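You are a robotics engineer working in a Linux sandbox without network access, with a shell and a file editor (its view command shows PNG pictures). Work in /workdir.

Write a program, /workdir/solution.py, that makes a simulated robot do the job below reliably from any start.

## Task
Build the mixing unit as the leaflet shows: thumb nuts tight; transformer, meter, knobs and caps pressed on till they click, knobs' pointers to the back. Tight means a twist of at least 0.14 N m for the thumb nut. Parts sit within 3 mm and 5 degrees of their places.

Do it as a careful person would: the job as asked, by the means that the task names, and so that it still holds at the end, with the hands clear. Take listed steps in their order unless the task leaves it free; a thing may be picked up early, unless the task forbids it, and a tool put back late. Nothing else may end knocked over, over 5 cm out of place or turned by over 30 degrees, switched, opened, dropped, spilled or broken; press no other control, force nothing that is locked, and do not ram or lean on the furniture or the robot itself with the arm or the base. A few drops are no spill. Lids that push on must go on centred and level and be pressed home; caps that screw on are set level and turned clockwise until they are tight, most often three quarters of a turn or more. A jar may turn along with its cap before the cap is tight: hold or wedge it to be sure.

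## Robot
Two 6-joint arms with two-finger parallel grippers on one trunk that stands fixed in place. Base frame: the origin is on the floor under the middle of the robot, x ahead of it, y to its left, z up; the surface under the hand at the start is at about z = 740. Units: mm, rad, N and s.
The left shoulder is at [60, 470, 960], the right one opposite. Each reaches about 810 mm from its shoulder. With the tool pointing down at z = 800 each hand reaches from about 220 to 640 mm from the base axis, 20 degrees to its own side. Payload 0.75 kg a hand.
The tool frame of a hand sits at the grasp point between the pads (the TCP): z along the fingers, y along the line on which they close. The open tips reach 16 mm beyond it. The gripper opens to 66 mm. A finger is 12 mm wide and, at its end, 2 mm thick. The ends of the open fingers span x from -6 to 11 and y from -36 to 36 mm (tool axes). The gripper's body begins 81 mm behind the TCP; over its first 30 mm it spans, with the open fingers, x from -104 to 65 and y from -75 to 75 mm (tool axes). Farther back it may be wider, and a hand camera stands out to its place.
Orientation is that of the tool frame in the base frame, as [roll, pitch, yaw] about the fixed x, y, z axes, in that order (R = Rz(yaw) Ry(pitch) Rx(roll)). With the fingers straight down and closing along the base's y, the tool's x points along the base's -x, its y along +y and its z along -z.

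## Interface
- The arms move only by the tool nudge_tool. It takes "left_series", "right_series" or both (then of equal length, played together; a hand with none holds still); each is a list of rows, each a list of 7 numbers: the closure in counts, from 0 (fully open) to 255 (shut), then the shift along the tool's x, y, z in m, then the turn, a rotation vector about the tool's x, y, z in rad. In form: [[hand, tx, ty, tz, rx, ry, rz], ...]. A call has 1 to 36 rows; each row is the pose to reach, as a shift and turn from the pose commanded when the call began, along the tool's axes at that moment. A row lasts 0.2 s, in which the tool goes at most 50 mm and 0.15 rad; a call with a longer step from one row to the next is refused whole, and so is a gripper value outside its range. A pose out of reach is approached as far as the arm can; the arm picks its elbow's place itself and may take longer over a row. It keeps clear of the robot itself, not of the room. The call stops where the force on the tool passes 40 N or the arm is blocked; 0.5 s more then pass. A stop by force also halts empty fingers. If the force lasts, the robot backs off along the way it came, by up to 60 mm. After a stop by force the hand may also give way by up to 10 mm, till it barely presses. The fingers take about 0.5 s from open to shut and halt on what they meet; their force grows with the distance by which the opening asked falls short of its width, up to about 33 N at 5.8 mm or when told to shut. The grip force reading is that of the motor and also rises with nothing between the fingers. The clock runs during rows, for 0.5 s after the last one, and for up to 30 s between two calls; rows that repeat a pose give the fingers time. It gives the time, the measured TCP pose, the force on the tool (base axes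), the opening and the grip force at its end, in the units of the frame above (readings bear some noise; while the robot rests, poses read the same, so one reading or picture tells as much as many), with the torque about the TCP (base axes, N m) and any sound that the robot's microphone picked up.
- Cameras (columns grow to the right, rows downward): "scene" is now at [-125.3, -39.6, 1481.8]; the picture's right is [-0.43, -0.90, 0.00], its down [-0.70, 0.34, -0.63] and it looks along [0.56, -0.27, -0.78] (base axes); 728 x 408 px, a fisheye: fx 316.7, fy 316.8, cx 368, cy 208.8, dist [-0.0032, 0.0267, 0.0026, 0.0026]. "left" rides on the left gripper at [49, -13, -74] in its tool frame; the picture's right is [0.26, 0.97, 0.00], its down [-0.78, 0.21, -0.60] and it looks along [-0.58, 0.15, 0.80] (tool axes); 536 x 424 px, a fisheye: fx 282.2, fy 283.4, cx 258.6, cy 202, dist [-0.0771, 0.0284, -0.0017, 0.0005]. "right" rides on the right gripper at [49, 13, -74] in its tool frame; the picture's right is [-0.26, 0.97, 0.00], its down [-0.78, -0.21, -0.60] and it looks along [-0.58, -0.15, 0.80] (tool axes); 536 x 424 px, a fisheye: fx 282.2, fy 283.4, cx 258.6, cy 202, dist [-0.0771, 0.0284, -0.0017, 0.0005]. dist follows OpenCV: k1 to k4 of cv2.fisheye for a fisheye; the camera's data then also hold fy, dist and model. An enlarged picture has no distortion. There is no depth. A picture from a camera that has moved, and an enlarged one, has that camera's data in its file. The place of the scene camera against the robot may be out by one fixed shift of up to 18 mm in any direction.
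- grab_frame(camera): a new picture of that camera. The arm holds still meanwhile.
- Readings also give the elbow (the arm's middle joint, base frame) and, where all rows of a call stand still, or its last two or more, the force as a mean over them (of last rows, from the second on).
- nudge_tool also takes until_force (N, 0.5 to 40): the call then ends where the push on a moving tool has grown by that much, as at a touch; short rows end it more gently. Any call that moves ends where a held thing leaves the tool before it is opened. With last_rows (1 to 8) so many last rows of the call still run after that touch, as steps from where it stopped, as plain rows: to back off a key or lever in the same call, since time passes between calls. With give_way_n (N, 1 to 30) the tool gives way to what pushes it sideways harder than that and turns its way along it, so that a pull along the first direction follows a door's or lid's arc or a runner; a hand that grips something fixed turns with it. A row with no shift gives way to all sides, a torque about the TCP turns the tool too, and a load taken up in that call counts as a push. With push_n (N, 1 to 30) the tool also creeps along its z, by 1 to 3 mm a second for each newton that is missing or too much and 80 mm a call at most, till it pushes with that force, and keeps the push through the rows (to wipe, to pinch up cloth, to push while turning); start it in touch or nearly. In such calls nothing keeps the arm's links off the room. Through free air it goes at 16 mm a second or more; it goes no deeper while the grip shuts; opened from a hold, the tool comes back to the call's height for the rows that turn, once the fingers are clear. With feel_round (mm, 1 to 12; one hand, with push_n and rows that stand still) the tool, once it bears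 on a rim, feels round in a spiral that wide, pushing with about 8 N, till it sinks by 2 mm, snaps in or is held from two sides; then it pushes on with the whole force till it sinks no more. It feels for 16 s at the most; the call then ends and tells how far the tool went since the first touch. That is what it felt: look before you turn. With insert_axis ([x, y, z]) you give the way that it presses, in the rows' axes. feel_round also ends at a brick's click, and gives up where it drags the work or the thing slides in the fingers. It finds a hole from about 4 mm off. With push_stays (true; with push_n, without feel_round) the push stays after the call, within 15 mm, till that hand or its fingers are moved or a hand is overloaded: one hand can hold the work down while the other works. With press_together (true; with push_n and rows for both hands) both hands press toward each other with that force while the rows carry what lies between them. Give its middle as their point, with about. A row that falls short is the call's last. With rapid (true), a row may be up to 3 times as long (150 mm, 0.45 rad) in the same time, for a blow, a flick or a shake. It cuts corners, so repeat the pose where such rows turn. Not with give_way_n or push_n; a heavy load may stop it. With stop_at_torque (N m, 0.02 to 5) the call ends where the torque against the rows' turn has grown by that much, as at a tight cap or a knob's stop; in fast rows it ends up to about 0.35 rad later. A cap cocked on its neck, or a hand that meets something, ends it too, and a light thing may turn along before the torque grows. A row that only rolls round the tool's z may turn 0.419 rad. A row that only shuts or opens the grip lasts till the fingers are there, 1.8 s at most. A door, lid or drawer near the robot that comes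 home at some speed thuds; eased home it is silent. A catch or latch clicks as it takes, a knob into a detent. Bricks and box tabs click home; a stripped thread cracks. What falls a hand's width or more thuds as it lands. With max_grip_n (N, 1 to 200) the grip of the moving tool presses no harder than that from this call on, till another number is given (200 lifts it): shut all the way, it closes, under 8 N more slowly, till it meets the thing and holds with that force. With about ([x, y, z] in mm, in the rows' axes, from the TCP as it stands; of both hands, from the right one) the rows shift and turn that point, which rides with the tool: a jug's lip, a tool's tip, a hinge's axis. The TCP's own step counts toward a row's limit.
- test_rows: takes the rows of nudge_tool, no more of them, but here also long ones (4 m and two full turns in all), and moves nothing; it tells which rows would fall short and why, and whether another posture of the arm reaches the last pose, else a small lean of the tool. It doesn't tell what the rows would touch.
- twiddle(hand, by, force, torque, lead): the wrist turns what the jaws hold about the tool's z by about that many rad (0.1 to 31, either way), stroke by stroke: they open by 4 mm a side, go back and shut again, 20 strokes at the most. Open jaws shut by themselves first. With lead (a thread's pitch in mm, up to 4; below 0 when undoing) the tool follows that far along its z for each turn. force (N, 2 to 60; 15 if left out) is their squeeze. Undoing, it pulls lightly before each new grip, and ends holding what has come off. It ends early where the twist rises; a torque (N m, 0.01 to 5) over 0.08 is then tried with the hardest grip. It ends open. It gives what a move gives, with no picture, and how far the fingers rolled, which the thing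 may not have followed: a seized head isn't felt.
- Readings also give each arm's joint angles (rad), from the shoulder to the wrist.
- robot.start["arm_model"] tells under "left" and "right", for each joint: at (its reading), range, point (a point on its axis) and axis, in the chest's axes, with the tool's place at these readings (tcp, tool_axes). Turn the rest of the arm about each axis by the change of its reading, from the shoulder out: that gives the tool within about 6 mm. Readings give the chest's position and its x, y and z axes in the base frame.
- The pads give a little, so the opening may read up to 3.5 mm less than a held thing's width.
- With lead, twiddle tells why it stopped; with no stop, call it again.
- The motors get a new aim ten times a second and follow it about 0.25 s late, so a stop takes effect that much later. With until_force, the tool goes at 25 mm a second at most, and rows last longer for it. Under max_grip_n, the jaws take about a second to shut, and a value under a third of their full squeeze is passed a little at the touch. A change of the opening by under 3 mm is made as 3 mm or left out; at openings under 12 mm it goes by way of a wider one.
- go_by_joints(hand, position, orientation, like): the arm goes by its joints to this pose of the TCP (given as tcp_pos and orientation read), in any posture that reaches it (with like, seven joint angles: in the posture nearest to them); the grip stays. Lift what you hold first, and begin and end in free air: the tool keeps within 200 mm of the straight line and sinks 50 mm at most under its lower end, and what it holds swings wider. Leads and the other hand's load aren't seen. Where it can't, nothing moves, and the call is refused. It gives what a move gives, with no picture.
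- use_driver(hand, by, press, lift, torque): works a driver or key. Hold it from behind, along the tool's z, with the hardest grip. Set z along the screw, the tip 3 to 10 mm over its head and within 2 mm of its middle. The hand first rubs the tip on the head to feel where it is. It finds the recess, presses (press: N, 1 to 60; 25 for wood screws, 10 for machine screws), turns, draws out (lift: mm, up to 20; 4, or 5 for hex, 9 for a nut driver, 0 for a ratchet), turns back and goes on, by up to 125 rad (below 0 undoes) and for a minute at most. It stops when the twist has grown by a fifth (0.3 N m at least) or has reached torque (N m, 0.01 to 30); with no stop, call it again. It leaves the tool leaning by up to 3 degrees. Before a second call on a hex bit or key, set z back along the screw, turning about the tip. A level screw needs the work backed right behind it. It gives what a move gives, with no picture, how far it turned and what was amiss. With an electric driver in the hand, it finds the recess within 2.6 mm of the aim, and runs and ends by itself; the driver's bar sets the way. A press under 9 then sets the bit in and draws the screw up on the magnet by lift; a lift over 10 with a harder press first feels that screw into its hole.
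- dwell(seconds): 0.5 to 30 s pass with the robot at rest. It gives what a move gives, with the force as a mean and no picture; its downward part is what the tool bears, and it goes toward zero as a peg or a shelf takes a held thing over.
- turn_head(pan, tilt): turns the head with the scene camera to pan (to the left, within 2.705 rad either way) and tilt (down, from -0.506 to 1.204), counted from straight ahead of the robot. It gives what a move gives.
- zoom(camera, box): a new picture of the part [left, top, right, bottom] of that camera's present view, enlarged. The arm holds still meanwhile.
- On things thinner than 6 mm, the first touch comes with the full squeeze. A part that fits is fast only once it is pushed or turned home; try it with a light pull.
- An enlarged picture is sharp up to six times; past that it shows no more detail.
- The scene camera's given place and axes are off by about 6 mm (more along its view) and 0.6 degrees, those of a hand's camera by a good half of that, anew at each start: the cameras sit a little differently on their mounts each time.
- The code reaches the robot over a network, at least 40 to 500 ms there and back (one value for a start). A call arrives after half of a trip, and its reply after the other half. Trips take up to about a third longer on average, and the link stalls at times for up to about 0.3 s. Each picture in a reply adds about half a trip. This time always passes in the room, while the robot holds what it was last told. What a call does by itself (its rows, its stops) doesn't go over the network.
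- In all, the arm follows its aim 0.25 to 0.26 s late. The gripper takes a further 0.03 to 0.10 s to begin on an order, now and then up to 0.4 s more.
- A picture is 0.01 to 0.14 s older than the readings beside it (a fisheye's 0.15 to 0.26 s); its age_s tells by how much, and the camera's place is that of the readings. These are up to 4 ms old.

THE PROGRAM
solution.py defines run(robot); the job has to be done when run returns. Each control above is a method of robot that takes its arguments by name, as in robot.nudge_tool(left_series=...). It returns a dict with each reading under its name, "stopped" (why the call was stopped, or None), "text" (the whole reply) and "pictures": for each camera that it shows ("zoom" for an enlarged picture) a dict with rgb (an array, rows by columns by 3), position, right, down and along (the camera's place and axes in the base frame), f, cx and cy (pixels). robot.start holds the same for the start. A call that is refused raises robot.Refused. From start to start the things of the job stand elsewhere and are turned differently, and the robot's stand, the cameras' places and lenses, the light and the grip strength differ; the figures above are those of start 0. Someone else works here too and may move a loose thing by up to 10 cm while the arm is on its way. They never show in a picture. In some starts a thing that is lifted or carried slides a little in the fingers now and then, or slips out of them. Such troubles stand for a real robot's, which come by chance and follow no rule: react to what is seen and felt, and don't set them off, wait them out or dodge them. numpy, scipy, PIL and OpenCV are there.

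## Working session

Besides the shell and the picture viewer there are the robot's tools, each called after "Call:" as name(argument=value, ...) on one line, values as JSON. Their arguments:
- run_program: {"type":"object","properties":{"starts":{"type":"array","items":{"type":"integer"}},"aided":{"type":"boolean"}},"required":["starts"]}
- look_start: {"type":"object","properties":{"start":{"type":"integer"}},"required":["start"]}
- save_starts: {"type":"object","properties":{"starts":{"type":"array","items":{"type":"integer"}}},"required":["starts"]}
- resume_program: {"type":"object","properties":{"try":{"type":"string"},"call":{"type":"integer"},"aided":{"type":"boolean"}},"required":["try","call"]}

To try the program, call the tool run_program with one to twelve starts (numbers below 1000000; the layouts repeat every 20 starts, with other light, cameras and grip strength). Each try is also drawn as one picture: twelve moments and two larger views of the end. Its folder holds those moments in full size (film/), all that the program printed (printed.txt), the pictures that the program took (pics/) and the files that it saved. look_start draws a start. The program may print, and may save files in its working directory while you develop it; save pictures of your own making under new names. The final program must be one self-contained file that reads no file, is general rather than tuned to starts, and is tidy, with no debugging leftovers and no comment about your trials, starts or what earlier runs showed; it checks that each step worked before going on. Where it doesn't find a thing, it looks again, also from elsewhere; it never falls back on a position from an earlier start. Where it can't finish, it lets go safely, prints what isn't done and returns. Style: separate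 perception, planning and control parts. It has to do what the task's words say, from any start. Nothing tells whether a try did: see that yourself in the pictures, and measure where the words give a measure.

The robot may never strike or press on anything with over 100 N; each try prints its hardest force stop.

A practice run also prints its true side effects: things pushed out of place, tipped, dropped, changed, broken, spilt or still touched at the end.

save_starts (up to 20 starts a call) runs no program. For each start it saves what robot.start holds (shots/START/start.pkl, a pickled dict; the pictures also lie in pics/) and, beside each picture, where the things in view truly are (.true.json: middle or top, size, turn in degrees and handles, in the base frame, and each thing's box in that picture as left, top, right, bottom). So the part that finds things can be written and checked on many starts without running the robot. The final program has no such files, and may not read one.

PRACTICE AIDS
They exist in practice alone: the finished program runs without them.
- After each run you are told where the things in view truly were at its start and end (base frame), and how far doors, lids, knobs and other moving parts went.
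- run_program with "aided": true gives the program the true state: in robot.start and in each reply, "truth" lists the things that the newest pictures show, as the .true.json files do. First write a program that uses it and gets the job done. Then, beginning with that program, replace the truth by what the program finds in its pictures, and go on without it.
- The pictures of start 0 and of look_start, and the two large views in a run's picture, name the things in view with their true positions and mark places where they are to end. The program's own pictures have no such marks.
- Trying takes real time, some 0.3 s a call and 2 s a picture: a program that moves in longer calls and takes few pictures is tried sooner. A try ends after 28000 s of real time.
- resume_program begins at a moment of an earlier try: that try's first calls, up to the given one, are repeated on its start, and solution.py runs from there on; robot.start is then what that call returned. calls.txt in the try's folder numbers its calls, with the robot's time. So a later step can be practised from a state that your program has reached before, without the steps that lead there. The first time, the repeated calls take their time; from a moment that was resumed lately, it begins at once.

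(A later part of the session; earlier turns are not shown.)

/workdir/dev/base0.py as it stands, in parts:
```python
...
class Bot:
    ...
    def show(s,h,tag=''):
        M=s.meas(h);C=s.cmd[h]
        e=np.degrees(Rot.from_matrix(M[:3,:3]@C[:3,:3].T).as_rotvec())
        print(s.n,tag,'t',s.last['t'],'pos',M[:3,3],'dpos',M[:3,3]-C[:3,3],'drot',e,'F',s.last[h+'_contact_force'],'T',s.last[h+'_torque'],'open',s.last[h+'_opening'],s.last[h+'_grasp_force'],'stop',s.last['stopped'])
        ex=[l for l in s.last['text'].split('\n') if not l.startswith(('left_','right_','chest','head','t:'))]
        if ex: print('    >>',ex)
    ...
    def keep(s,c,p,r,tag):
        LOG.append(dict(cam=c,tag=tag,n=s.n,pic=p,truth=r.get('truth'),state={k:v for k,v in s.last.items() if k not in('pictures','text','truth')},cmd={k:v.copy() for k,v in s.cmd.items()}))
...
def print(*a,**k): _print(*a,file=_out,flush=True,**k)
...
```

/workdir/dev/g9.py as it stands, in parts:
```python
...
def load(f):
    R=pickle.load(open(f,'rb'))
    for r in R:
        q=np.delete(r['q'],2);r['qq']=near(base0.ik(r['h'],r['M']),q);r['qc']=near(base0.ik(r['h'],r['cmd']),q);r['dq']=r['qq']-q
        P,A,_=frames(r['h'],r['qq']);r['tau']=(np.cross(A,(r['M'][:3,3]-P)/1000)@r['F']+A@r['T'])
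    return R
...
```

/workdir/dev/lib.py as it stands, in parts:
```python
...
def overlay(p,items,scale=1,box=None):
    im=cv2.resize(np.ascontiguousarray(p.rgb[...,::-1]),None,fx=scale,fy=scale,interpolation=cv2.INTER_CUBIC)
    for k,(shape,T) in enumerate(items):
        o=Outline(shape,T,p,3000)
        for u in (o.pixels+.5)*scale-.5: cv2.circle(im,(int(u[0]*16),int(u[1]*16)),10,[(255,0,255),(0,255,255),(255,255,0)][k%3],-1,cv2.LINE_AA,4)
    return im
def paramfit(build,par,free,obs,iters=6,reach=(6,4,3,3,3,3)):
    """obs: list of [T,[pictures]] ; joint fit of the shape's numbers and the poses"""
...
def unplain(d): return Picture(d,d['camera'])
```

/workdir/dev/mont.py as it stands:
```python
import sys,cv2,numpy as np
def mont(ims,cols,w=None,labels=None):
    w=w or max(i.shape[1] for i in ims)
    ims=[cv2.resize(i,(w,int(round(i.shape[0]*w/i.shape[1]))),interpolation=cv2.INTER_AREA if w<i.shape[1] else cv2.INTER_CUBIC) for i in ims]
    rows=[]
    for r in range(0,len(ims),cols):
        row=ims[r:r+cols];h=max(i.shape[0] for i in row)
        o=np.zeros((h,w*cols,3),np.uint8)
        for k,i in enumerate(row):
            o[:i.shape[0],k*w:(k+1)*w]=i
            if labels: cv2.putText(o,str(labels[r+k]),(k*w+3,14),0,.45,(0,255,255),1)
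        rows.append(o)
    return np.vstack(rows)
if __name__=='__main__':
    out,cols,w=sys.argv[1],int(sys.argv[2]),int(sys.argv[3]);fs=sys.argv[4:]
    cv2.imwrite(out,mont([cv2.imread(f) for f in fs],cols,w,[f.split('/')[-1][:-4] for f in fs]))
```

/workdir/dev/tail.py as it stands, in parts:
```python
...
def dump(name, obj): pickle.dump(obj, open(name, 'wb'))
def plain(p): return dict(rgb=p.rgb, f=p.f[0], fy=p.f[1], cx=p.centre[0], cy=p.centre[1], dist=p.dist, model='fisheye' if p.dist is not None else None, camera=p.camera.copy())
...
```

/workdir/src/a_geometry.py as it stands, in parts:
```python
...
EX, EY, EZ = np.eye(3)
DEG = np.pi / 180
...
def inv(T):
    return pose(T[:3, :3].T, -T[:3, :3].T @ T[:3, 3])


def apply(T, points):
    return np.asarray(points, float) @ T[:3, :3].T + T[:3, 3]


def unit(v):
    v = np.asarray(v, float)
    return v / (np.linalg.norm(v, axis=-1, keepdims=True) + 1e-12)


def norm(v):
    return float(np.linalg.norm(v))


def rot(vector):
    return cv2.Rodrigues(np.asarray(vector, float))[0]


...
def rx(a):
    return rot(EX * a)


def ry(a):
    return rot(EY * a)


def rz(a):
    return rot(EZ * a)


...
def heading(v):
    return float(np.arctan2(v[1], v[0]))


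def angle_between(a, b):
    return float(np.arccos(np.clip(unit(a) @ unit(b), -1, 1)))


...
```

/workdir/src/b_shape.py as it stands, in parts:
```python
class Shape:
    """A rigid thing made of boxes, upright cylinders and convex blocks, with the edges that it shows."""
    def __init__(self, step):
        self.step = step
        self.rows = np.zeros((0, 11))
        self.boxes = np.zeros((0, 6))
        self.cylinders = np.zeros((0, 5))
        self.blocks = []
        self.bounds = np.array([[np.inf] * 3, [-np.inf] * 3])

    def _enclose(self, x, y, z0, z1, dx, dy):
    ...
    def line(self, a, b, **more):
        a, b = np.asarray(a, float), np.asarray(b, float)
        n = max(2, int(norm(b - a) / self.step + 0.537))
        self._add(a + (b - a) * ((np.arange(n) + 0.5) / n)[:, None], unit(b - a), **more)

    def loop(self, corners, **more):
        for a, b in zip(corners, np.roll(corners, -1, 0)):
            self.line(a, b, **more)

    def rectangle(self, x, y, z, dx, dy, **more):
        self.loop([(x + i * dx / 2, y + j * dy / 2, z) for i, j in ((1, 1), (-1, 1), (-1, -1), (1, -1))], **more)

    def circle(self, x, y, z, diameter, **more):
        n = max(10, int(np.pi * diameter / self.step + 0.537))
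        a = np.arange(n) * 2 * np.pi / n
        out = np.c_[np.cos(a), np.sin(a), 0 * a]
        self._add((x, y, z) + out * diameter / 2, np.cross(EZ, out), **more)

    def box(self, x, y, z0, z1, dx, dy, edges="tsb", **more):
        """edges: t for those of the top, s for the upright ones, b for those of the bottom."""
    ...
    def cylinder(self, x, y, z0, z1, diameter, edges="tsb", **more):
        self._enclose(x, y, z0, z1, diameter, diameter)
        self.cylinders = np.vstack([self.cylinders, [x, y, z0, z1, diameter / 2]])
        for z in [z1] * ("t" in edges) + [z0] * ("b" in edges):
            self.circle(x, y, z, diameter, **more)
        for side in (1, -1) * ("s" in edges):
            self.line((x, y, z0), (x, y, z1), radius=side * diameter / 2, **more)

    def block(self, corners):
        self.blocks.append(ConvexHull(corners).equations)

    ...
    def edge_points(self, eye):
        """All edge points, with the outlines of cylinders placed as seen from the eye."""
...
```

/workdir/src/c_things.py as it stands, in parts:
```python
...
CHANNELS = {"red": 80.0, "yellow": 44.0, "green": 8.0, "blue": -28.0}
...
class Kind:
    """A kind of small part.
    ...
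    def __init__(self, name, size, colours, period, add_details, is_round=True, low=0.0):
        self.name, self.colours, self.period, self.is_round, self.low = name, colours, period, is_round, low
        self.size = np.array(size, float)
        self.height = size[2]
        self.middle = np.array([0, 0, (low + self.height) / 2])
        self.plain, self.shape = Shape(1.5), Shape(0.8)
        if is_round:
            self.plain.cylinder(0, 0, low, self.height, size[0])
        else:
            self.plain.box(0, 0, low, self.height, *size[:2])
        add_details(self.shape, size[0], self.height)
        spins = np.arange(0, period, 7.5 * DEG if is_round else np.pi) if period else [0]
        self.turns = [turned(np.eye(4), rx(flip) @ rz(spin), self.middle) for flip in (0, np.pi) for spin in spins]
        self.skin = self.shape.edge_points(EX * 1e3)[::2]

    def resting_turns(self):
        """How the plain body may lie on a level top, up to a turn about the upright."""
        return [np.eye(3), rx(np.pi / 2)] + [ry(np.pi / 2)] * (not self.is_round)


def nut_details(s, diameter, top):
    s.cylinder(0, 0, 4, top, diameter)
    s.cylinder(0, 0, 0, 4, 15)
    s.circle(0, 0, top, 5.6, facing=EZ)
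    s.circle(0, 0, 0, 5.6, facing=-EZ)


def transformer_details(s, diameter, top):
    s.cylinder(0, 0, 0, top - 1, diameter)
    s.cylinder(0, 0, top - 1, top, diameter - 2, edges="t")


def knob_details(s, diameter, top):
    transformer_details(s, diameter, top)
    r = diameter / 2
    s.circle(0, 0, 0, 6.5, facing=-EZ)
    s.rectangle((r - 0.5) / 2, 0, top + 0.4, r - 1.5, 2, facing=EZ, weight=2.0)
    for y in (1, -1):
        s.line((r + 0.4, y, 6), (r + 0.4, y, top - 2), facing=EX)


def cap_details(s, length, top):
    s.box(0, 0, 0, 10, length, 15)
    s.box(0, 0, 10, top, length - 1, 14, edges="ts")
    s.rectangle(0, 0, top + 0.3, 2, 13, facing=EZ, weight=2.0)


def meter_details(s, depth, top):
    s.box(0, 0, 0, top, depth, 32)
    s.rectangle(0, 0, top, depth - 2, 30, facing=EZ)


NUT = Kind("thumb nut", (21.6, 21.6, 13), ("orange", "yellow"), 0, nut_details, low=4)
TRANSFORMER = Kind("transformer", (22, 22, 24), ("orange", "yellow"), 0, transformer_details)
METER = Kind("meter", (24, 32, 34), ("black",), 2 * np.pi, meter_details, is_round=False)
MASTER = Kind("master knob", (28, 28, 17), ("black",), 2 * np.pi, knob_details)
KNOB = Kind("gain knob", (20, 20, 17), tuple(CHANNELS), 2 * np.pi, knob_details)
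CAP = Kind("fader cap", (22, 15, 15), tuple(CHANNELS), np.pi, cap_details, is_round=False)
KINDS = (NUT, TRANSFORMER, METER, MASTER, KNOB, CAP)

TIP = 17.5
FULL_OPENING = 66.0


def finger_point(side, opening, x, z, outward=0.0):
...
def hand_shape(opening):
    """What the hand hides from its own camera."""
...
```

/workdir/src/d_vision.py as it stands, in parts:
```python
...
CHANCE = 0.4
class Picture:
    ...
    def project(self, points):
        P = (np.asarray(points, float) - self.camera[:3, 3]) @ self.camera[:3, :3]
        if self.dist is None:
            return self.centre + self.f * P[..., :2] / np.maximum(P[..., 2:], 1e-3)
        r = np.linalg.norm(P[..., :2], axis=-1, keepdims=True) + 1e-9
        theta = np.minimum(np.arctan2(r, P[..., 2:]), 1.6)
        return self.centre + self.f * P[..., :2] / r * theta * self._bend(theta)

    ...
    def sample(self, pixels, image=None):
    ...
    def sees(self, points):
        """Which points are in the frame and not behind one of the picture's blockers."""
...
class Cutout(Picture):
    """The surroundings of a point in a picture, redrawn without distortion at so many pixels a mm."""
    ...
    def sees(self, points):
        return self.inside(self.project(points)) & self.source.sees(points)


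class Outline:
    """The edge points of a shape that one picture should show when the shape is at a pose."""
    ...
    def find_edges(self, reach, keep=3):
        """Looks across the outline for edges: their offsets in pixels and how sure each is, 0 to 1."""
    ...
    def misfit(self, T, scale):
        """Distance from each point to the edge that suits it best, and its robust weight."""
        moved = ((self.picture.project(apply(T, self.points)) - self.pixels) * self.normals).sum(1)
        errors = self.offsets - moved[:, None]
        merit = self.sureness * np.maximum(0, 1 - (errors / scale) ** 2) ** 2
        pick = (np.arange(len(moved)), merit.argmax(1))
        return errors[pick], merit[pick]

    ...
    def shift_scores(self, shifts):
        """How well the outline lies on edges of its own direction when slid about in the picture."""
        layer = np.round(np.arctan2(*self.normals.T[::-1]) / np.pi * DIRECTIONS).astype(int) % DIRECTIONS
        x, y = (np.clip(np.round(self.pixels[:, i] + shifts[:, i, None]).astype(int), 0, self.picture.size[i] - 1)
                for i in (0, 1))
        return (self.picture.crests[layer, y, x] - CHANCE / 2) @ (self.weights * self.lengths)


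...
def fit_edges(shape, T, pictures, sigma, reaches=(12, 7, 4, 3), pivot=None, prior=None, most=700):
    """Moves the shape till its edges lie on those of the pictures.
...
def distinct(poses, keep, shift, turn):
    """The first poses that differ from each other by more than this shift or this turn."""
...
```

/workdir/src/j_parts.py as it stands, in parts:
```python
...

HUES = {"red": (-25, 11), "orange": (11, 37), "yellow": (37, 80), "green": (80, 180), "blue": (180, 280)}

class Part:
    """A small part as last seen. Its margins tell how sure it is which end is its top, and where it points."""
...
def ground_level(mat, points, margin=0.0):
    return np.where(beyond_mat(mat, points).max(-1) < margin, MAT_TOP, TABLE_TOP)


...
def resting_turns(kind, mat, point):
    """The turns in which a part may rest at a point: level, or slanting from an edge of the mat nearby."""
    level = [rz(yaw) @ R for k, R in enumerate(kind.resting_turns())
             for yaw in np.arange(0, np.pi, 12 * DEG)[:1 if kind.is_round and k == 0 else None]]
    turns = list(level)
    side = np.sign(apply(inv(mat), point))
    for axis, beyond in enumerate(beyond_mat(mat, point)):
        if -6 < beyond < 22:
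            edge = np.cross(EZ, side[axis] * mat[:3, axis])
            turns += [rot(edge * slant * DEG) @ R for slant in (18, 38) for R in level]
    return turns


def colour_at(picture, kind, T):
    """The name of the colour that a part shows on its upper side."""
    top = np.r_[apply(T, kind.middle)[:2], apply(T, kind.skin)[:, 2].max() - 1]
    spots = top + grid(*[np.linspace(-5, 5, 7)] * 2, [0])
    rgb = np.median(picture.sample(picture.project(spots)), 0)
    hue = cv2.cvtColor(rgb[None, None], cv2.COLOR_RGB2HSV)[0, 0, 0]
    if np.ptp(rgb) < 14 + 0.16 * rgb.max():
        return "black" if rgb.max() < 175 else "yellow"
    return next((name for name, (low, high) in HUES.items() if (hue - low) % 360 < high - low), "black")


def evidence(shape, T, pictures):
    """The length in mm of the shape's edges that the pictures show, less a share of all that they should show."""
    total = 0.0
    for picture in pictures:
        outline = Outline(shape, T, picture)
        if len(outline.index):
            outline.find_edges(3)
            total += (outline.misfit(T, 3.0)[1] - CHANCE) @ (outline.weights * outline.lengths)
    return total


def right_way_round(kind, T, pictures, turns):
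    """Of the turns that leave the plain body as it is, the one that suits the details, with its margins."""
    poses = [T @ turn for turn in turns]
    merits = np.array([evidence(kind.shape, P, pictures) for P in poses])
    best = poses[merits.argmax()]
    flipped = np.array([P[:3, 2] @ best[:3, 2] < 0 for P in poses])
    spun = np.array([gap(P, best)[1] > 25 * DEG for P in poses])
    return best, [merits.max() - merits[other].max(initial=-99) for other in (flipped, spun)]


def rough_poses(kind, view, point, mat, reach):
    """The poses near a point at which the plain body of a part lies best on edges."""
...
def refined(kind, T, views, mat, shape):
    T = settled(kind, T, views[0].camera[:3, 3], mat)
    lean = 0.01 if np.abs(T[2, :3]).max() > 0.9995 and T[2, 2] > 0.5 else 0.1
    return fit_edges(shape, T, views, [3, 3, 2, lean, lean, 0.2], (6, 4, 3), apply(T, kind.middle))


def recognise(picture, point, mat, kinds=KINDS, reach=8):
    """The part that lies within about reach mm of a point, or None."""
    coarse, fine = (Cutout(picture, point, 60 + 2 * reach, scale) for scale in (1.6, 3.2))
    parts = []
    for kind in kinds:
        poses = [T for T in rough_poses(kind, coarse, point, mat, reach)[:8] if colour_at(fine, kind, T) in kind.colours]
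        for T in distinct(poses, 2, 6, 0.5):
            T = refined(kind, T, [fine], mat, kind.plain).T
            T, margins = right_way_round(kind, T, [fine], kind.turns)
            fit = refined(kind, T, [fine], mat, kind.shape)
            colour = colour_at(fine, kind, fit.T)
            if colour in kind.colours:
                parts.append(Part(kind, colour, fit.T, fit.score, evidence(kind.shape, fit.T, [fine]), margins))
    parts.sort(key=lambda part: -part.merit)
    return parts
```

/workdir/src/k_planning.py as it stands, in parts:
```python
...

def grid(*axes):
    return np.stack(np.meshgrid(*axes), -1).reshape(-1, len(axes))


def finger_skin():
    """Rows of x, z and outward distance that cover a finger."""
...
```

View /tmp/r19.png

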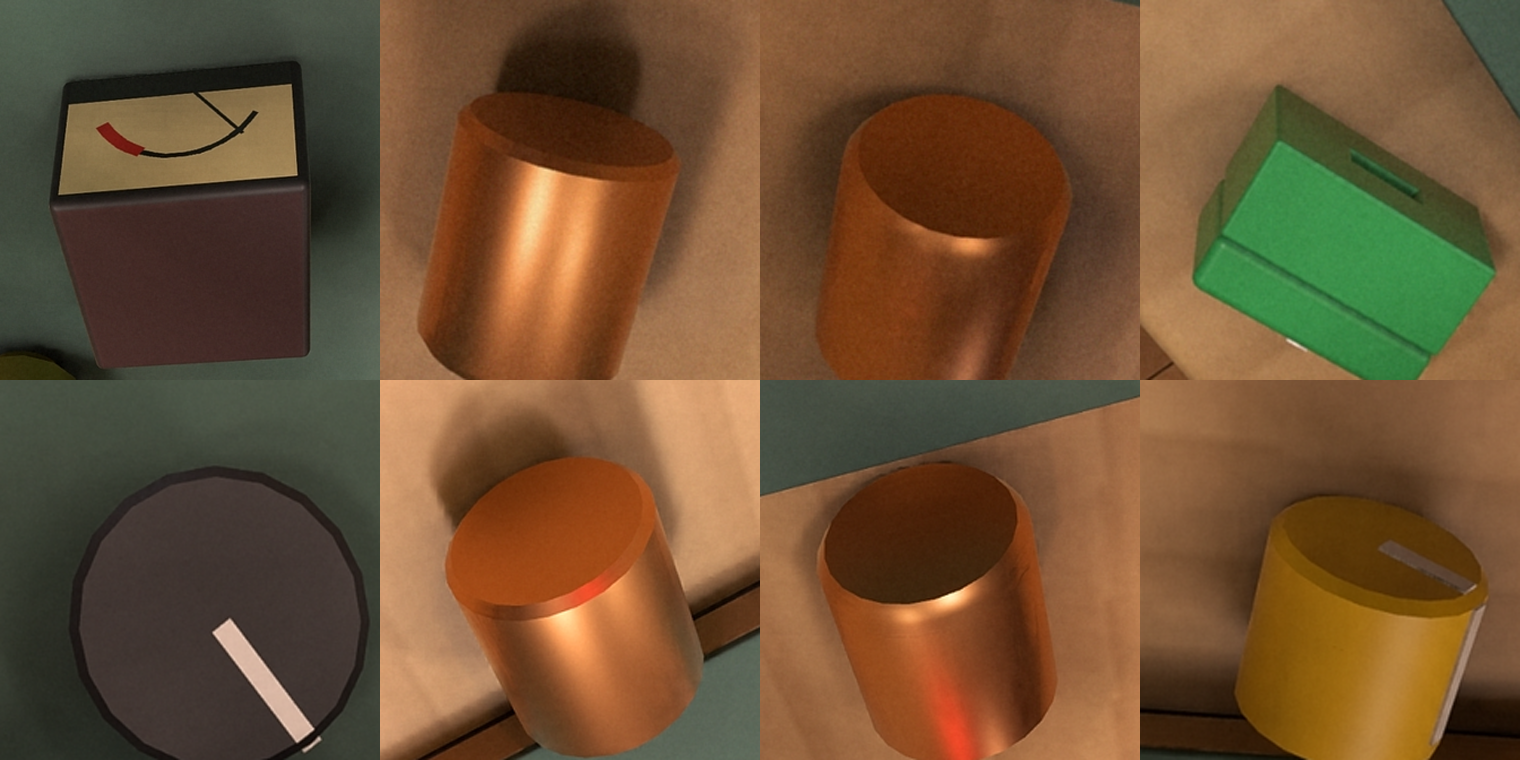

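```bash
cd /workdir && python3 - <<'E'
p='src/b_shape.py';s=open(p).read()
s=s.replace('''        self.blocks = []
''','''        self.blocks = []
        self.marks = np.zeros((0, 3, 3))
''')
s=s.replace('''    def block(self, corners):''','''    def mark(self, light, dark, facing):
        """Pairs of spots on a face, of which the first are the lighter."""
        self.marks = np.vstack([self.marks, np.stack(np.broadcast_arrays(light, dark, facing), 1)])

    def block(self, corners):''')
open(p,'w').write(s)

p='src/c_things.py';s=open(p).read()
old=s[s.index("def transformer_details"):s.index("NUT = Kind(")]
new='''def transformer_details(s, diameter, top):
    s.cylinder(0, 0, 1.5, top - 1, diameter, edges="ts")
    s.cylinder(0, 0, top - 1, top, diameter - 2, edges="t")
    s.cylinder(0, 0, 0, 1.5, diameter - 3, edges="b")


def knob_details(s, diameter, top):
    r = diameter / 2
    s.cylinder(0, 0, 0, top - 1, diameter)
    s.cylinder(0, 0, top - 1, top, diameter - 2, edges="t")
    s.circle(0, 0, 0, 6.5, facing=-EZ)
    s.rectangle((r - 0.5) / 2, 0, top + 0.3, r - 1.5, 2, facing=EZ, weight=2.0)
    pointer, stripe = grid(np.linspace(2.5, r - 2.5, 4), [0], [top]), grid([r], [0], np.linspace(5, 13, 3))
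    for side in (1, -1):
        s.line((r + 0.3, side, 3), (r + 0.3, side, top - 2), facing=EX)
        s.mark(pointer, pointer + side * 2.5 * EY, EZ)
        s.mark(stripe, stripe @ rz(side * 3 / r), EX)


def cap_details(s, length, top):
    s.box(0, 0, 0, 10, length, 15)
    s.box(0, 0, 10, top, length - 1, 14, edges="ts")
    s.rectangle(0, 0, top + 0.3, 2, 13, facing=EZ, weight=2.0)
    s.rectangle(0, 0, 0, 7, 2.6, facing=-EZ)
    stripe = grid([0], np.linspace(-5, 5, 4), [top])
    for side in (1, -1):
        s.mark(stripe, stripe + side * 3 * EX, EZ)


def meter_details(s, depth, top):
    s.box(0, 0, 0, top, depth, 32)
    s.rectangle(1.5, 0, top, 18, 29, facing=EZ)
    across = np.linspace(-12, 12, 12)
    s.mark(grid([8.5], across, [top]), grid([-9.5], across, [top]), EZ)


'''
s=s.replace(old,new)
s=s.replace('''        return [np.eye(3), rx(np.pi / 2)] + [ry(np.pi / 2)] * (not self.is_round)
''','''        turns = [np.eye(3), rx(np.pi / 2)] + [ry(np.pi / 2)] * (not self.is_round)
        return turns + [R @ rx(np.pi) for R in turns] * (self.low > 0)
''')
s=s.replace('''        if is_round:
            self.plain.cylinder(0, 0, low, self.height, size[0])
''','''        if low:
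            add_details(self.plain, size[0], self.height)
        elif is_round:
            self.plain.cylinder(0, 0, 0, self.height, size[0])
''').replace("self.plain.box(0, 0, low,","self.plain.box(0, 0, 0,")
open(p,'w').write(s)

p='src/k_planning.py';s=open(p).read()
g='''def grid(*axes):
    return np.stack(np.meshgrid(*axes), -1).reshape(-1, len(axes))


'''
s=s.replace(g,'');open(p,'w').write(s)
p='src/a_geometry.py';s=open(p).read()
s=s.replace("def rot(vector):",g+"def rot(vector):");open(p,'w').write(s)

p='src/j_parts.py';s=open(p).read()
old=s[s.index("def evidence("):s.index("def right_way_round")]
new='''def mark_evidence(shape, T, picture):
    """How many of the shape's marks show in the picture, less those that should show and do not."""
    eye = apply(inv(T), picture.camera[:3, 3])
    light, _, facing = shape.marks.transpose(1, 0, 2)
    squareness = np.clip(5 * (unit(eye - light) * facing).sum(1) - 0.7, 0, 1) * picture.sees(apply(T, light))
    light, dark = picture.sample(picture.project(apply(T, shape.marks[:, :2]))).min(2).T
    return squareness @ np.clip((light - dark) / (light + dark + 20) / 0.1 - 1, -1, 1)


def evidence(shape, T, pictures):
    """The length in mm of the shape's edges that the pictures show, less a share of all that they should show."""
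    total = 0.0
    for picture in pictures:
        outline = Outline(shape, T, picture)
        if len(outline.index):
            outline.find_edges(3)
            total += (outline.misfit(T, 3.0)[1] - CHANCE) @ (outline.weights * outline.lengths)
            total += 3 * mark_evidence(shape, T, picture)
    return total


'''
s=s.replace(old,new)
s=s.replace("[:1 if kind.is_round and k == 0 else None]]","[:1 if kind.is_round and abs(R[2, 2]) > 0.5 else None]]").replace("for k, R in enumerate(kind.resting_turns())","for R in kind.resting_turns()")
old=s[s.index("def recognise("):]
new='''def recognise(picture, point, mat, kinds=KINDS, reach=8):
    """The part that lies within about reach mm of a point, or None."""
    view = Cutout(picture, point, 64 + 2 * reach, 3.0)
    parts = []
    for kind in kinds:
        poses = [T for T in rough_poses(kind, view, point, mat, reach)[:10] if colour_at(view, kind, T) in kind.colours]
        poses = [refined(kind, T, [view], mat, kind.plain).T for T in distinct(poses, 4, 4, 0.45)]
        for T in distinct(sorted(poses, key=lambda T: -evidence(kind.plain, T, [view])), 2, 2, 0.2):
            T = right_way_round(kind, T, [view], kind.turns)[0]
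            fit = refined(kind, T, [view], mat, kind.shape)
            colour = colour_at(view, kind, fit.T)
            if colour in kind.colours:
                parts.append(Part(kind, colour, fit.T, fit.score, evidence(kind.shape, fit.T, [view])))
    parts.sort(key=lambda part: -part.merit)
    for part in parts[:1]:
        part.end_margin, part.spin_margin = right_way_round(part.kind, part.T, [view], part.kind.turns)[1]
    return parts
'''
s=s.replace(old,new)
open(p,'w').write(s)
p='src/d_vision.py';s=open(p).read()
s=s.replace("[layer, y, x] - CHANCE / 2)","[layer, y, x] - CHANCE)");open(p,'w').write(s)
E
cat > dev/h3.py <<'E'
exec(open('/workdir/dev/lib.py').read())
ims=[];lab=[];res=[];NM={'level meter':'meter','copper transformer':'transformer'}
for s in (31,46,100,101,103,106,116,119):
    k=pickle.load(open(glob.glob(f'/workdir/runs/01[01]_start{s}/keep.pkl')[0],'rb'))
    for i,v in enumerate(k['views']):
        t=v['t'];p=unplain(v['zoom']);p.blockers=[(hand_shape(v['opening']),v['tool'],1.0)]
        t0=time.time();ps=recognise(p,v['X']+(3,-2,0),k['mat']);dt=time.time()-t0
        if not ps: print(s,i,t['name'],'NONE');continue
        b=ps[0];o=[q for q in ps if q.kind is not b.kind]
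        bad=b.kind.name!=NM.get(t['name'],t['name']) or abs(b.tilt/DEG-t['tilt'])>5 or norm((b.centre-v['X'])[:2])>4 or b.merit<45 or (o and o[0].merit>b.merit-20)
        if bad or len(sys.argv)>1 and sys.argv[1] in t['name']: print(s,i,t['name'],t['tilt'],'->',b.name,f'{b.tilt/DEG:.0f} h{heading(b.T[:,2])/DEG-t["yaw"]:.0f} sc {b.score:.2f} m {b.merit:.0f} ({b.end_margin:.0f},{b.spin_margin:.0f})',b.centre-v['X'],[(q.name,round(q.merit)) for q in o[:1]],f'{dt:.1f}s')
        if bad: ims.append(overlay(Cutout(p,b.centre,56,4),[(b.kind.shape,b.T)]));lab.append(f'{s}:{i}')
        res.append((s,i,b.kind.name,b.T,bad,t))
pickle.dump(res,open('/tmp/h3.pkl','wb'))
if ims: cv2.imwrite('/tmp/r20.png',mont(ims,7,224,lab))
E
cd dev && python3 h3.py former
```

```text
31 2 gain knob 86 -> red gain knob 86 h92 sc 0.90 m 79 (23,9) [-0.27 -0.61 -1.72] [('red fader cap', 60)] 1.2s
31 4 fader cap 34 -> red gain knob 111 h-181 sc 0.65 m 57 (2,2) [ 1.14 -3.33 -0.31] [('red fader cap', 56)] 1.4s
31 10 level meter 90 -> meter 91 h90 sc 0.85 m 85 (0,0) [-0.02 -1.91 -1.43] [('master knob', 71)] 0.6s
31 13 copper transformer 0 -> transformer 0 h-118 sc 0.81 m 48 (32,32) [-0.39 -0.81 -0.16] [('thumb nut', 28)] 0.4s
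46 1 gain knob 86 -> red gain knob 93 h-276 sc 0.82 m 57 (23,1) [ 1.05  0.32 -2.44] [('red fader cap', 36)] 1.5s
46 9 copper transformer 0 -> transformer 179 h49 sc 0.75 m 41 (8,8) [-1.51  0.4   0.85] [('thumb nut', 34)] 0.4s
46 10 thumb nut 0 -> thumb nut 1 h22 sc 0.92 m 57 (27,27) [-0.5  -0.16  2.87] [('transformer', 39)] 0.8s
46 11 level meter 107 -> meter 74 h94 sc 0.91 m 114 (0,0) [ 1.12 -0.91 -3.64] [('master knob', 26)] 1.1s
100 2 copper transformer 0 -> transformer 1 h-139 sc 0.58 m 28 (29,29) [ 0.37  0.23 -2.64] [('thumb nut', 28)] 0.3s
101 0 copper transformer 90 -> transformer 92 h-90 sc 0.90 m 59 (6,6) [-0.18  0.67 -0.63] [('thumb nut', 42)] 0.4s
101 1 copper transformer 90 -> transformer 91 h90 sc 0.92 m 66 (15,15) [-0.93  0.6  -0.37] [('thumb nut', 30)] 0.4s
101 4 level meter 90 -> transformer 86 h0 sc 0.52 m 12 (28,28) [-6.44 -0.25 -1.46] [('thumb nut', -3)] 0.4s
103 0 copper transformer 90 -> transformer 90 h90 sc 0.93 m 76 (35,35) [1.76 0.63 0.86] [('thumb nut', 36)] 1.1s
103 1 copper transformer 90 -> transformer 92 h90 sc 0.96 m 64 (34,34) [ 0.   -1.8   1.28] [('thumb nut', 24)] 1.0s
103 3 level meter 90 -> red gain knob 90 h-18 sc 0.57 m 20 (24,5) [  7.1  -12.32  -0.01] [('thumb nut', 1)] 0.8s
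106 3 copper transformer 0 -> transformer 5 h-100 sc 0.88 m 71 (67,67) [-3.22 -1.94 -1.7 ] [('thumb nut', 41)] 0.3s
116 2 copper transformer 0 -> transformer 1 h8 sc 0.70 m 45 (57,57) [ 0.72  0.52 -0.98] [('thumb nut', 23)] 0.3s
116 4 fader cap 90 -> yellow fader cap 91 h197 sc 0.83 m 67 (25,25) [-0.19  0.05 -1.82] [('thumb nut', 59)] 1.4s
119 2 copper transformer 0 -> thumb nut 2 h-176 sc 0.71 m 41 (25,25) [ 1.59  0.3  -3.26] [('transformer', 21)] 0.3s
```

```bash
cd /workdir && python3 - <<'E'
p='src/j_parts.py';s=open(p).read()
old=s[s.index("    if np.ptp(rgb) <"):s.index("def mark_evidence")]
new='''    name = next(name for name, (low, high) in HUES.items() if (hue - low) % 360 < high - low)
    richness = np.ptp(rgb) / (rgb.max() + 1)
    if richness < 0.28:
        return "black" if rgb.max() < 190 else "yellow"
    return "black" if richness < 0.52 and rgb.max() < 150 and name in ("red", "orange") else name


'''
s=s.replace(old,new).replace('"red": (-25, 11)','"red": (-70, 11)').replace('(180, 280)','(180, 290)')
open(p,'w').write(s)
p='src/c_things.py';s=open(p).read()
s=s.replace('''    s.circle(0, 0, top, 5.6, facing=EZ)
    s.circle(0, 0, 0, 5.6, facing=-EZ)
''','''    for z, facing in ((top, EZ), (0, -EZ)):
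        s.circle(0, 0, z, 5.6, facing=facing)
        s.mark(grid([-4, 4], [-4, 0, 4], [z]), z * EZ, facing)
''')
open(p,'w').write(s)
E
cd dev && python3 h3.py; cat > h5.py <<'E'
exec(open('/workdir/dev/lib.py').read())
res=pickle.load(open('/tmp/h3.pkl','rb'));K={}
def obs(name):
    out=[]
    for s,i,n,T,bad,t in res:
        if n==name and not bad:
            if s not in K: K[s]=pickle.load(open(glob.glob(f'/workdir/runs/01[01]_start{s}/keep.pkl')[0],'rb'))
            v=K[s]['views'][i];p=unplain(v['zoom']);p.blockers=[(hand_shape(v['opening']),v['tool'],1.0)]
            out.append([T,[Cutout(p,T[:3,3],70,6)]])
    return out
def nut(q):
    s=Shape(0.8);s.cylinder(0,0,q['low'],q['top'],21.6);s.cylinder(0,0,0,q['low'],q['boss'])
    s.circle(0,0,q['top'],q['hole'],facing=EZ);s.circle(0,0,0,q['hole2'],facing=-EZ);return s
paramfit(nut,dict(low=4,top=13,boss=15,hole=5.6,hole2=5.6),['low','top','boss','hole','hole2'],obs('thumb nut'))
def tr(q):
    s=Shape(0.8);s.cylinder(0,0,q['low'],q['sh'],21.9,edges='ts');s.cylinder(0,0,q['sh'],q['top'],q['d1'],edges='t');s.cylinder(0,0,0,q['low'],q['d0'],edges='b');return s
paramfit(tr,dict(low=1.5,sh=23,top=24,d1=20,d0=19),['sh','top','d1','d0'],obs('transformer'))
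def kn(q):
    s=Shape(0.8);s.cylinder(0,0,0,q['sh'],19.9);s.cylinder(0,0,q['sh'],q['top'],q['d1'],edges='t');s.circle(0,0,0,q['hole'],facing=-EZ)
    s.loop([(q['x0'],q['w'],q['pz']),(q['x1'],q['w'],q['pz']),(q['x1'],-q['w'],q['pz']),(q['x0'],-q['w'],q['pz'])],facing=EZ)
    s.loop([(q['sx'],q['w'],q['z0']),(q['sx'],q['w'],q['z1']),(q['sx'],-q['w'],q['z1']),(q['sx'],-q['w'],q['z0'])],facing=EX);return s
paramfit(kn,dict(sh=16,top=17,d1=18,hole=6.5,x0=.5,x1=9,w=1,pz=17.3,sx=10.3,z0=2,z1=15),['sh','top','d1','hole','x0','x1','w','pz','sx','z0','z1'],obs('gain knob'))
def cp(q):
    s=Shape(0.8);s.box(0,0,0,q['sh'],21.8,q['b']);s.box(0,0,q['sh'],q['top'],q['a1'],q['b1'],edges='ts');s.rectangle(0,0,q['pz'],q['w'],q['l'],facing=EZ);s.rectangle(0,0,0,q['sl'],q['sw'],facing=-EZ);return s
paramfit(cp,dict(sh=10,b=15,top=15,a1=21,b1=14,pz=15.3,w=2,l=13,sl=7,sw=2.6),['sh','b','top','a1','b1','pz','w','l','sl','sw'],obs('fader cap'))
def me(q):
    s=Shape(0.8);s.box(0,0,0,q['top'],q['a'],31.6);s.rectangle(q['x'],0,q['pz'],q['dx'],q['dy'],facing=EZ);return s
o=obs('meter');paramfit(me,dict(top=34,a=24,x=1.5,pz=34,dx=18,dy=29),['top','a','x','pz','dx','dy'],o)
E
python3 h5.py | grep -v scores
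```

```text
31 2 gain knob 86 -> red gain knob 86 h92 sc 0.90 m 79 (23,9) [-0.27 -0.61 -1.72] [('red fader cap', 60)] 1.2s
31 4 fader cap 34 -> red gain knob 111 h-181 sc 0.65 m 57 (2,2) [ 1.14 -3.33 -0.31] [('red fader cap', 56)] 1.5s
31 10 level meter 90 -> meter 91 h90 sc 0.85 m 85 (0,0) [-0.02 -1.91 -1.43] [('master knob', 71)] 0.8s
46 1 gain knob 86 -> red gain knob 93 h-276 sc 0.82 m 57 (23,1) [ 1.05  0.32 -2.44] [('red fader cap', 36)] 1.6s
46 9 copper transformer 0 -> transformer 179 h49 sc 0.75 m 41 (8,8) [-1.51  0.4   0.85] [('thumb nut', 18)] 0.4s
46 11 level meter 107 -> meter 74 h94 sc 0.91 m 114 (0,0) [ 1.12 -0.91 -3.64] [('master knob', 26)] 1.1s
100 2 copper transformer 0 -> transformer 1 h-139 sc 0.58 m 28 (29,29) [ 0.37  0.23 -2.64] [('thumb nut', 15)] 0.4s
101 0 copper transformer 90 -> transformer 92 h-90 sc 0.90 m 59 (6,6) [-0.18  0.67 -0.63] [('thumb nut', 42)] 0.4s
116 2 copper transformer 0 -> transformer 1 h8 sc 0.70 m 45 (57,57) [ 0.72  0.52 -0.98] [('thumb nut', 23)] 0.3s
116 4 fader cap 90 -> yellow fader cap 91 h197 sc 0.83 m 67 (25,25) [-0.19  0.05 -1.82] [('thumb nut', 59)] 1.5s
119 2 copper transformer 0 -> thumb nut 2 h-176 sc 0.71 m 23 (25,25) [ 1.59  0.3  -3.26] [('transformer', 21)] 0.4s
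low=3.93(0.01) top=13.08(0.01) boss=14.45(0.01) hole=5.55(0.01) hole2=5.65(0.04)
sh=23.28(0.04) top=24.32(0.04) d1=19.92(0.01) d0=19.51(0.04)
sh=16.11(0.01) top=17.17(0.01) d1=17.95(0.01) hole=6.77(0.02) x0=-0.12(0.02) x1=8.94(0.02) w=1.16(0.01) pz=17.41(0.02) sx=10.14(0.02) z0=1.94(0.05) z1=15.41(0.16)
sh=9.86(0.01) b=15.20(0.02) top=14.75(0.01) a1=21.50(0.02) b1=14.66(0.01) pz=15.32(0.02) w=2.17(0.01) l=13.05(0.03) sl=7.27(0.08) sw=3.99(0.15)
top=33.29(0.01) a=23.44(0.01) x=0.93(0.04) pz=33.24(0.02) dx=18.15(0.04) dy=29.26(0.02)
```

```bash
cd /workdir/dev && python3 - <<'E'
s=open('h5.py').read()
s=s.replace("            out.append([T,[Cutout(p,T[:3,3],70,6)]])","            out.append([T,[Cutout(p,T[:3,3],70,6)]]);MATS.append(K[s]['mat'])")
s=s.replace("def obs(name):\n    out=[]","""_pf=paramfit;MATS=[]
def paramfit(b,q,free,o):
    q=_pf(b,q,free,o);S=b(q);skin=S.edge_points(EX*1e3);r=[]
    for (T,(p,)),m in zip(o,MATS):
        P=apply(T,skin);dz=(ground_level(m,P,-2.)-P[:,2]).max();r.append(1-dz/(p.camera[2,3]-T[2,3]))
    print('   scale',np.median(r).round(4),np.std(r).round(4),len(r))
def obs(name):
    out=[];MATS.clear()""")
open('h5.py','w').write(s)
E
python3 h5.py | grep -E "=|scale"
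```

```text
low=3.93(0.01) top=13.08(0.01) boss=14.45(0.01) hole=5.55(0.01) hole2=5.65(0.04)
   scale 0.9876 0.0052 18
sh=23.28(0.04) top=24.32(0.04) d1=19.92(0.01) d0=19.51(0.04)
   scale 0.9941 0.0028 5
sh=16.11(0.01) top=17.17(0.01) d1=17.95(0.01) hole=6.77(0.02) x0=-0.12(0.02) x1=8.94(0.02) w=1.16(0.01) pz=17.41(0.02) sx=10.14(0.02) z0=1.94(0.05) z1=15.41(0.16)
   scale 0.9865 0.0059 15
sh=9.86(0.01) b=15.20(0.02) top=14.75(0.01) a1=21.50(0.02) b1=14.66(0.01) pz=15.32(0.02) w=2.17(0.01) l=13.05(0.03) sl=7.27(0.08) sw=3.99(0.15)
   scale 0.9873 0.0093 10
top=33.29(0.01) a=23.44(0.01) x=0.93(0.04) pz=33.24(0.02) dx=18.15(0.04) dy=29.26(0.02)
   scale 0.9824 0.0106 15
```

```bash
cd /workdir/dev && cat > h6.py <<'E'
exec(open('/workdir/dev/lib.py').read())
res=pickle.load(open('/tmp/h3.pkl','rb'));K={};G={}
KD={k.name:k for k in KINDS}
for s,i,n,T,bad,t in res:
    if bad: continue
    if s not in K: K[s]=pickle.load(open(glob.glob(f'/workdir/runs/01[01]_start{s}/keep.pkl')[0],'rb'))
    v=K[s]['views'][i];p=unplain(v['zoom']);p.blockers=[(hand_shape(v['opening']),v['tool'],1.0)];k=KD[n]
    c=(0,0,k.height/2);f=fit_edges(k.shape,T,[Cutout(p,T[:3,3],70,6)],[9,9,9,.2,.2,.2],(6,4,3,3),apply(T,c))
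    G.setdefault((s,n,tuple(t['centre'])),[]).append((p.camera[:3,3],apply(f.T,c),v['X']))
for key,l in G.items():
    if len(l)<2: continue
    A=sum(np.eye(3)-np.outer(unit(c-e),unit(c-e)) for e,c,X in l);x=np.linalg.solve(A,sum((np.eye(3)-np.outer(unit(c-e),unit(c-e)))@e for e,c,X in l))
    print(key[:2],'tri-truth',x-l[0][2],'ratio',np.round([norm(x-e)/norm(c-e) for e,c,X in l],3).tolist(),'angle',round(max(angle_between(c-e,l[0][1]-l[0][0]) for e,c,X in l)/DEG))
E
python3 h6.py
```

```text
(31, 'gain knob') tri-truth [ 0.32  0.06 -0.59] ratio [0.992, 0.991] angle 53
(31, 'fader cap') tri-truth [ 0.14  0.28 -0.65] ratio [0.989, 0.981] angle 25
(31, 'meter') tri-truth [ 0.65 -2.16 -1.03] ratio [0.988, 0.976] angle 26
(31, 'thumb nut') tri-truth [ 0.64 -0.93  0.33] ratio [0.999, 0.998, 1.012] angle 28
(31, 'thumb nut') tri-truth [0.1  1.14 8.33] ratio [0.948, 0.93, 0.932] angle 19
(46, 'gain knob') tri-truth [-0.02  0.72 -1.61] ratio [0.993, 0.995] angle 49
(46, 'meter') tri-truth [-0.76  0.06  1.39] ratio [0.953, 0.965] angle 39
(46, 'thumb nut') tri-truth [-0.12 -0.22 -0.21] ratio [0.999, 1.003, 0.998] angle 24
(100, 'meter') tri-truth [-0.56 -1.32 -1.34] ratio [0.987, 0.992] angle 86
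(100, 'gain knob') tri-truth [ 1.1  -1.35 -0.72] ratio [0.997, 0.989] angle 67
(101, 'thumb nut') tri-truth [-0.39  0.73 -0.06] ratio [0.994, 0.988] angle 84
(101, 'meter') tri-truth [-0.05  0.65 -1.32] ratio [0.976, 1.007] angle 85
(101, 'gain knob') tri-truth [ 0.53  0.3  -1.54] ratio [1.001, 1.001] angle 70
(103, 'transformer') tri-truth [ 0.98 -0.29 -0.18] ratio [1.019, 1.033] angle 86
(103, 'meter') tri-truth [ 0.18 -0.05 -0.98] ratio [0.988, 0.987] angle 85
(106, 'thumb nut') tri-truth [-0.89 -0.24 -1.02] ratio [0.996, 0.999] angle 49
(106, 'gain knob') tri-truth [ 0.97  0.09 -1.63] ratio [0.994, 0.999] angle 92
(116, 'meter') tri-truth [ 0.39 -0.02 -0.08] ratio [0.97, 0.985] angle 73
(116, 'fader cap') tri-truth [-0.54 -0.31  0.19] ratio [0.991, 0.99] angle 45
(119, 'meter') tri-truth [ 1.11  0.13 -0.32] ratio [0.991, 0.99] angle 88
(119, 'gain knob') tri-truth [-0.22 -0.11 -1.22] ratio [1.002, 1.001] angle 67
```

```bash
cd /workdir && python3 - <<'E'
p='src/c_things.py';s=open(p).read()
old=s[s.index("def nut_details"):s.index("KINDS = (")]
new='''def nut_details(s, diameter, top):
    s.cylinder(0, 0, 3.9, top, diameter)
    s.cylinder(0, 0, 0, 3.9, 14.4)
    for z, facing in ((top, EZ), (0, -EZ)):
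        s.circle(0, 0, z, 5.5, facing=facing)
        s.mark(grid([-4, 4], [-4, 0, 4], [z]), z * EZ, facing)


def transformer_details(s, diameter, top):
    s.cylinder(0, 0, 1.5, top - 1, diameter, edges="ts", weight=0.5)
    s.cylinder(0, 0, top - 1, top, diameter - 2, edges="t")
    s.cylinder(0, 0, 0, 1.5, diameter - 2.5, edges="b", weight=0.7)


def knob_details(s, diameter, top):
    r = diameter / 2
    s.cylinder(0, 0, 0, top - 1, diameter)
    s.cylinder(0, 0, top - 1, top, diameter - 2, edges="t", weight=0.7)
    s.circle(0, 0, 0, 6.7, facing=-EZ)
    s.rectangle((r - 1) / 2, 0, top + 0.3, r - 1, 2.2, facing=EZ, weight=2.0)
    pointer, stripe = grid(np.linspace(2, r - 2.5, 4), [0], [top]), grid([r], [0], np.linspace(5, 13, 3))
    for side in (1, -1):
        s.line((r + 0.2, side * 1.1, 2), (r + 0.2, side * 1.1, top - 2), facing=EX)
        s.mark(pointer, pointer + side * 2.5 * EY, EZ)
        s.mark(stripe, stripe @ rz(side * 3 / r), EX)


def cap_details(s, length, top):
    s.box(0, 0, 0, 9.8, length, 15, edges="sb")
    s.rectangle(0, 0, 9.8, length, 15, weight=0.6)
    s.box(0, 0, 9.8, top - 0.3, length - 0.3, 14.5, edges="ts")
    s.rectangle(0, 0, top + 0.2, 2.1, 13, facing=EZ, weight=2.0)
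    s.rectangle(0, 0, 0, 7.2, 3.5, facing=-EZ, weight=0.5)
    stripe = grid([0], np.linspace(-5, 5, 4), [top])
    for side in (1, -1):
        s.mark(stripe, stripe + side * 3 * EX, EZ)


def meter_details(s, depth, top):
    s.box(0, 0, 0.3, top - 0.4, depth, 31.4)
    s.rectangle(1, 0, top - 0.2, 18, 29, facing=EZ)
    across = np.linspace(-12, 12, 12)
    s.mark(grid([8], across, [top]), grid([-9.8], across, [top]), EZ)


NUT = Kind("thumb nut", (21.55, 21.55, 13), ("orange", "yellow"), 0, nut_details, low=4)
TRANSFORMER = Kind("transformer", (21.85, 21.85, 24), ("orange", "yellow"), 0, transformer_details)
METER = Kind("meter", (23.4, 31.4, 33.8), ("black",), 2 * np.pi, meter_details, is_round=False)
MASTER = Kind("master knob", (27.8, 27.8, 17), ("black",), 2 * np.pi, knob_details)
KNOB = Kind("gain knob", (19.85, 19.85, 17), tuple(CHANNELS), 2 * np.pi, knob_details)
CAP = Kind("fader cap", (21.6, 15, 15), tuple(CHANNELS), np.pi, cap_details, is_round=False)
'''
s=s.replace(old,new)
open(p,'w').write(s)
E
cd dev && python3 h3.py
```

```text
31 2 gain knob 86 -> red gain knob 86 h92 sc 0.90 m 76 (21,8) [-0.14 -0.63 -1.36] [('red fader cap', 60)] 1.4s
31 10 level meter 90 -> meter 87 h-89 sc 0.85 m 68 (1,0) [ 0.2  -2.09  0.71] [('master knob', 62)] 0.7s
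31 13 copper transformer 0 -> transformer 1 h-107 sc 0.78 m 40 (24,24) [-0.42 -0.89  0.51] [('thumb nut', 11)] 0.4s
46 1 gain knob 86 -> red gain knob 93 h-276 sc 0.84 m 62 (25,2) [ 1.05  0.43 -2.16] [('red fader cap', 44)] 1.8s
46 9 copper transformer 0 -> transformer 1 h-106 sc 0.77 m 34 (9,9) [-1.73  0.65 -0.34] [('thumb nut', 17)] 0.4s
46 11 level meter 107 -> meter 75 h94 sc 0.91 m 108 (1,0) [ 0.16 -0.1  -0.76] [('master knob', 24)] 1.3s
100 2 copper transformer 0 -> transformer 1 h-141 sc 0.69 m 27 (11,11) [ 0.4   0.26 -0.93] [('thumb nut', 15)] 0.4s
101 0 copper transformer 90 -> thumb nut 84 h0 sc 0.68 m 43 (9,9) [ 0.98 -2.38  0.95] [('transformer', 42)] 0.4s
101 1 copper transformer 90 -> transformer 90 h90 sc 0.94 m 44 (4,4) [-0.92  0.67 -0.31] [('thumb nut', 2)] 0.4s
103 1 copper transformer 90 -> transformer 90 h90 sc 0.96 m 44 (0,0) [ 0.12 -0.64  0.2 ] [('thumb nut', 24)] 0.9s
116 2 copper transformer 0 -> thumb nut 1 h13 sc 0.59 m 25 (21,21) [ 1.02 -0.15  0.98] [('transformer', 24)] 0.3s
116 3 fader cap 90 -> yellow fader cap 89 h196 sc 0.93 m 74 (27,27) [-0.67 -0.74 -0.24] [('thumb nut', 58)] 1.3s
116 4 fader cap 90 -> yellow fader cap 91 h197 sc 0.87 m 67 (31,31) [-0.87 -0.63  0.09] [('thumb nut', 57)] 1.2s
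119 2 copper transformer 0 -> transformer 1 h-143 sc 0.69 m 27 (12,12) [0.83 0.42 0.15] [('thumb nut', 24)] 0.4s
```

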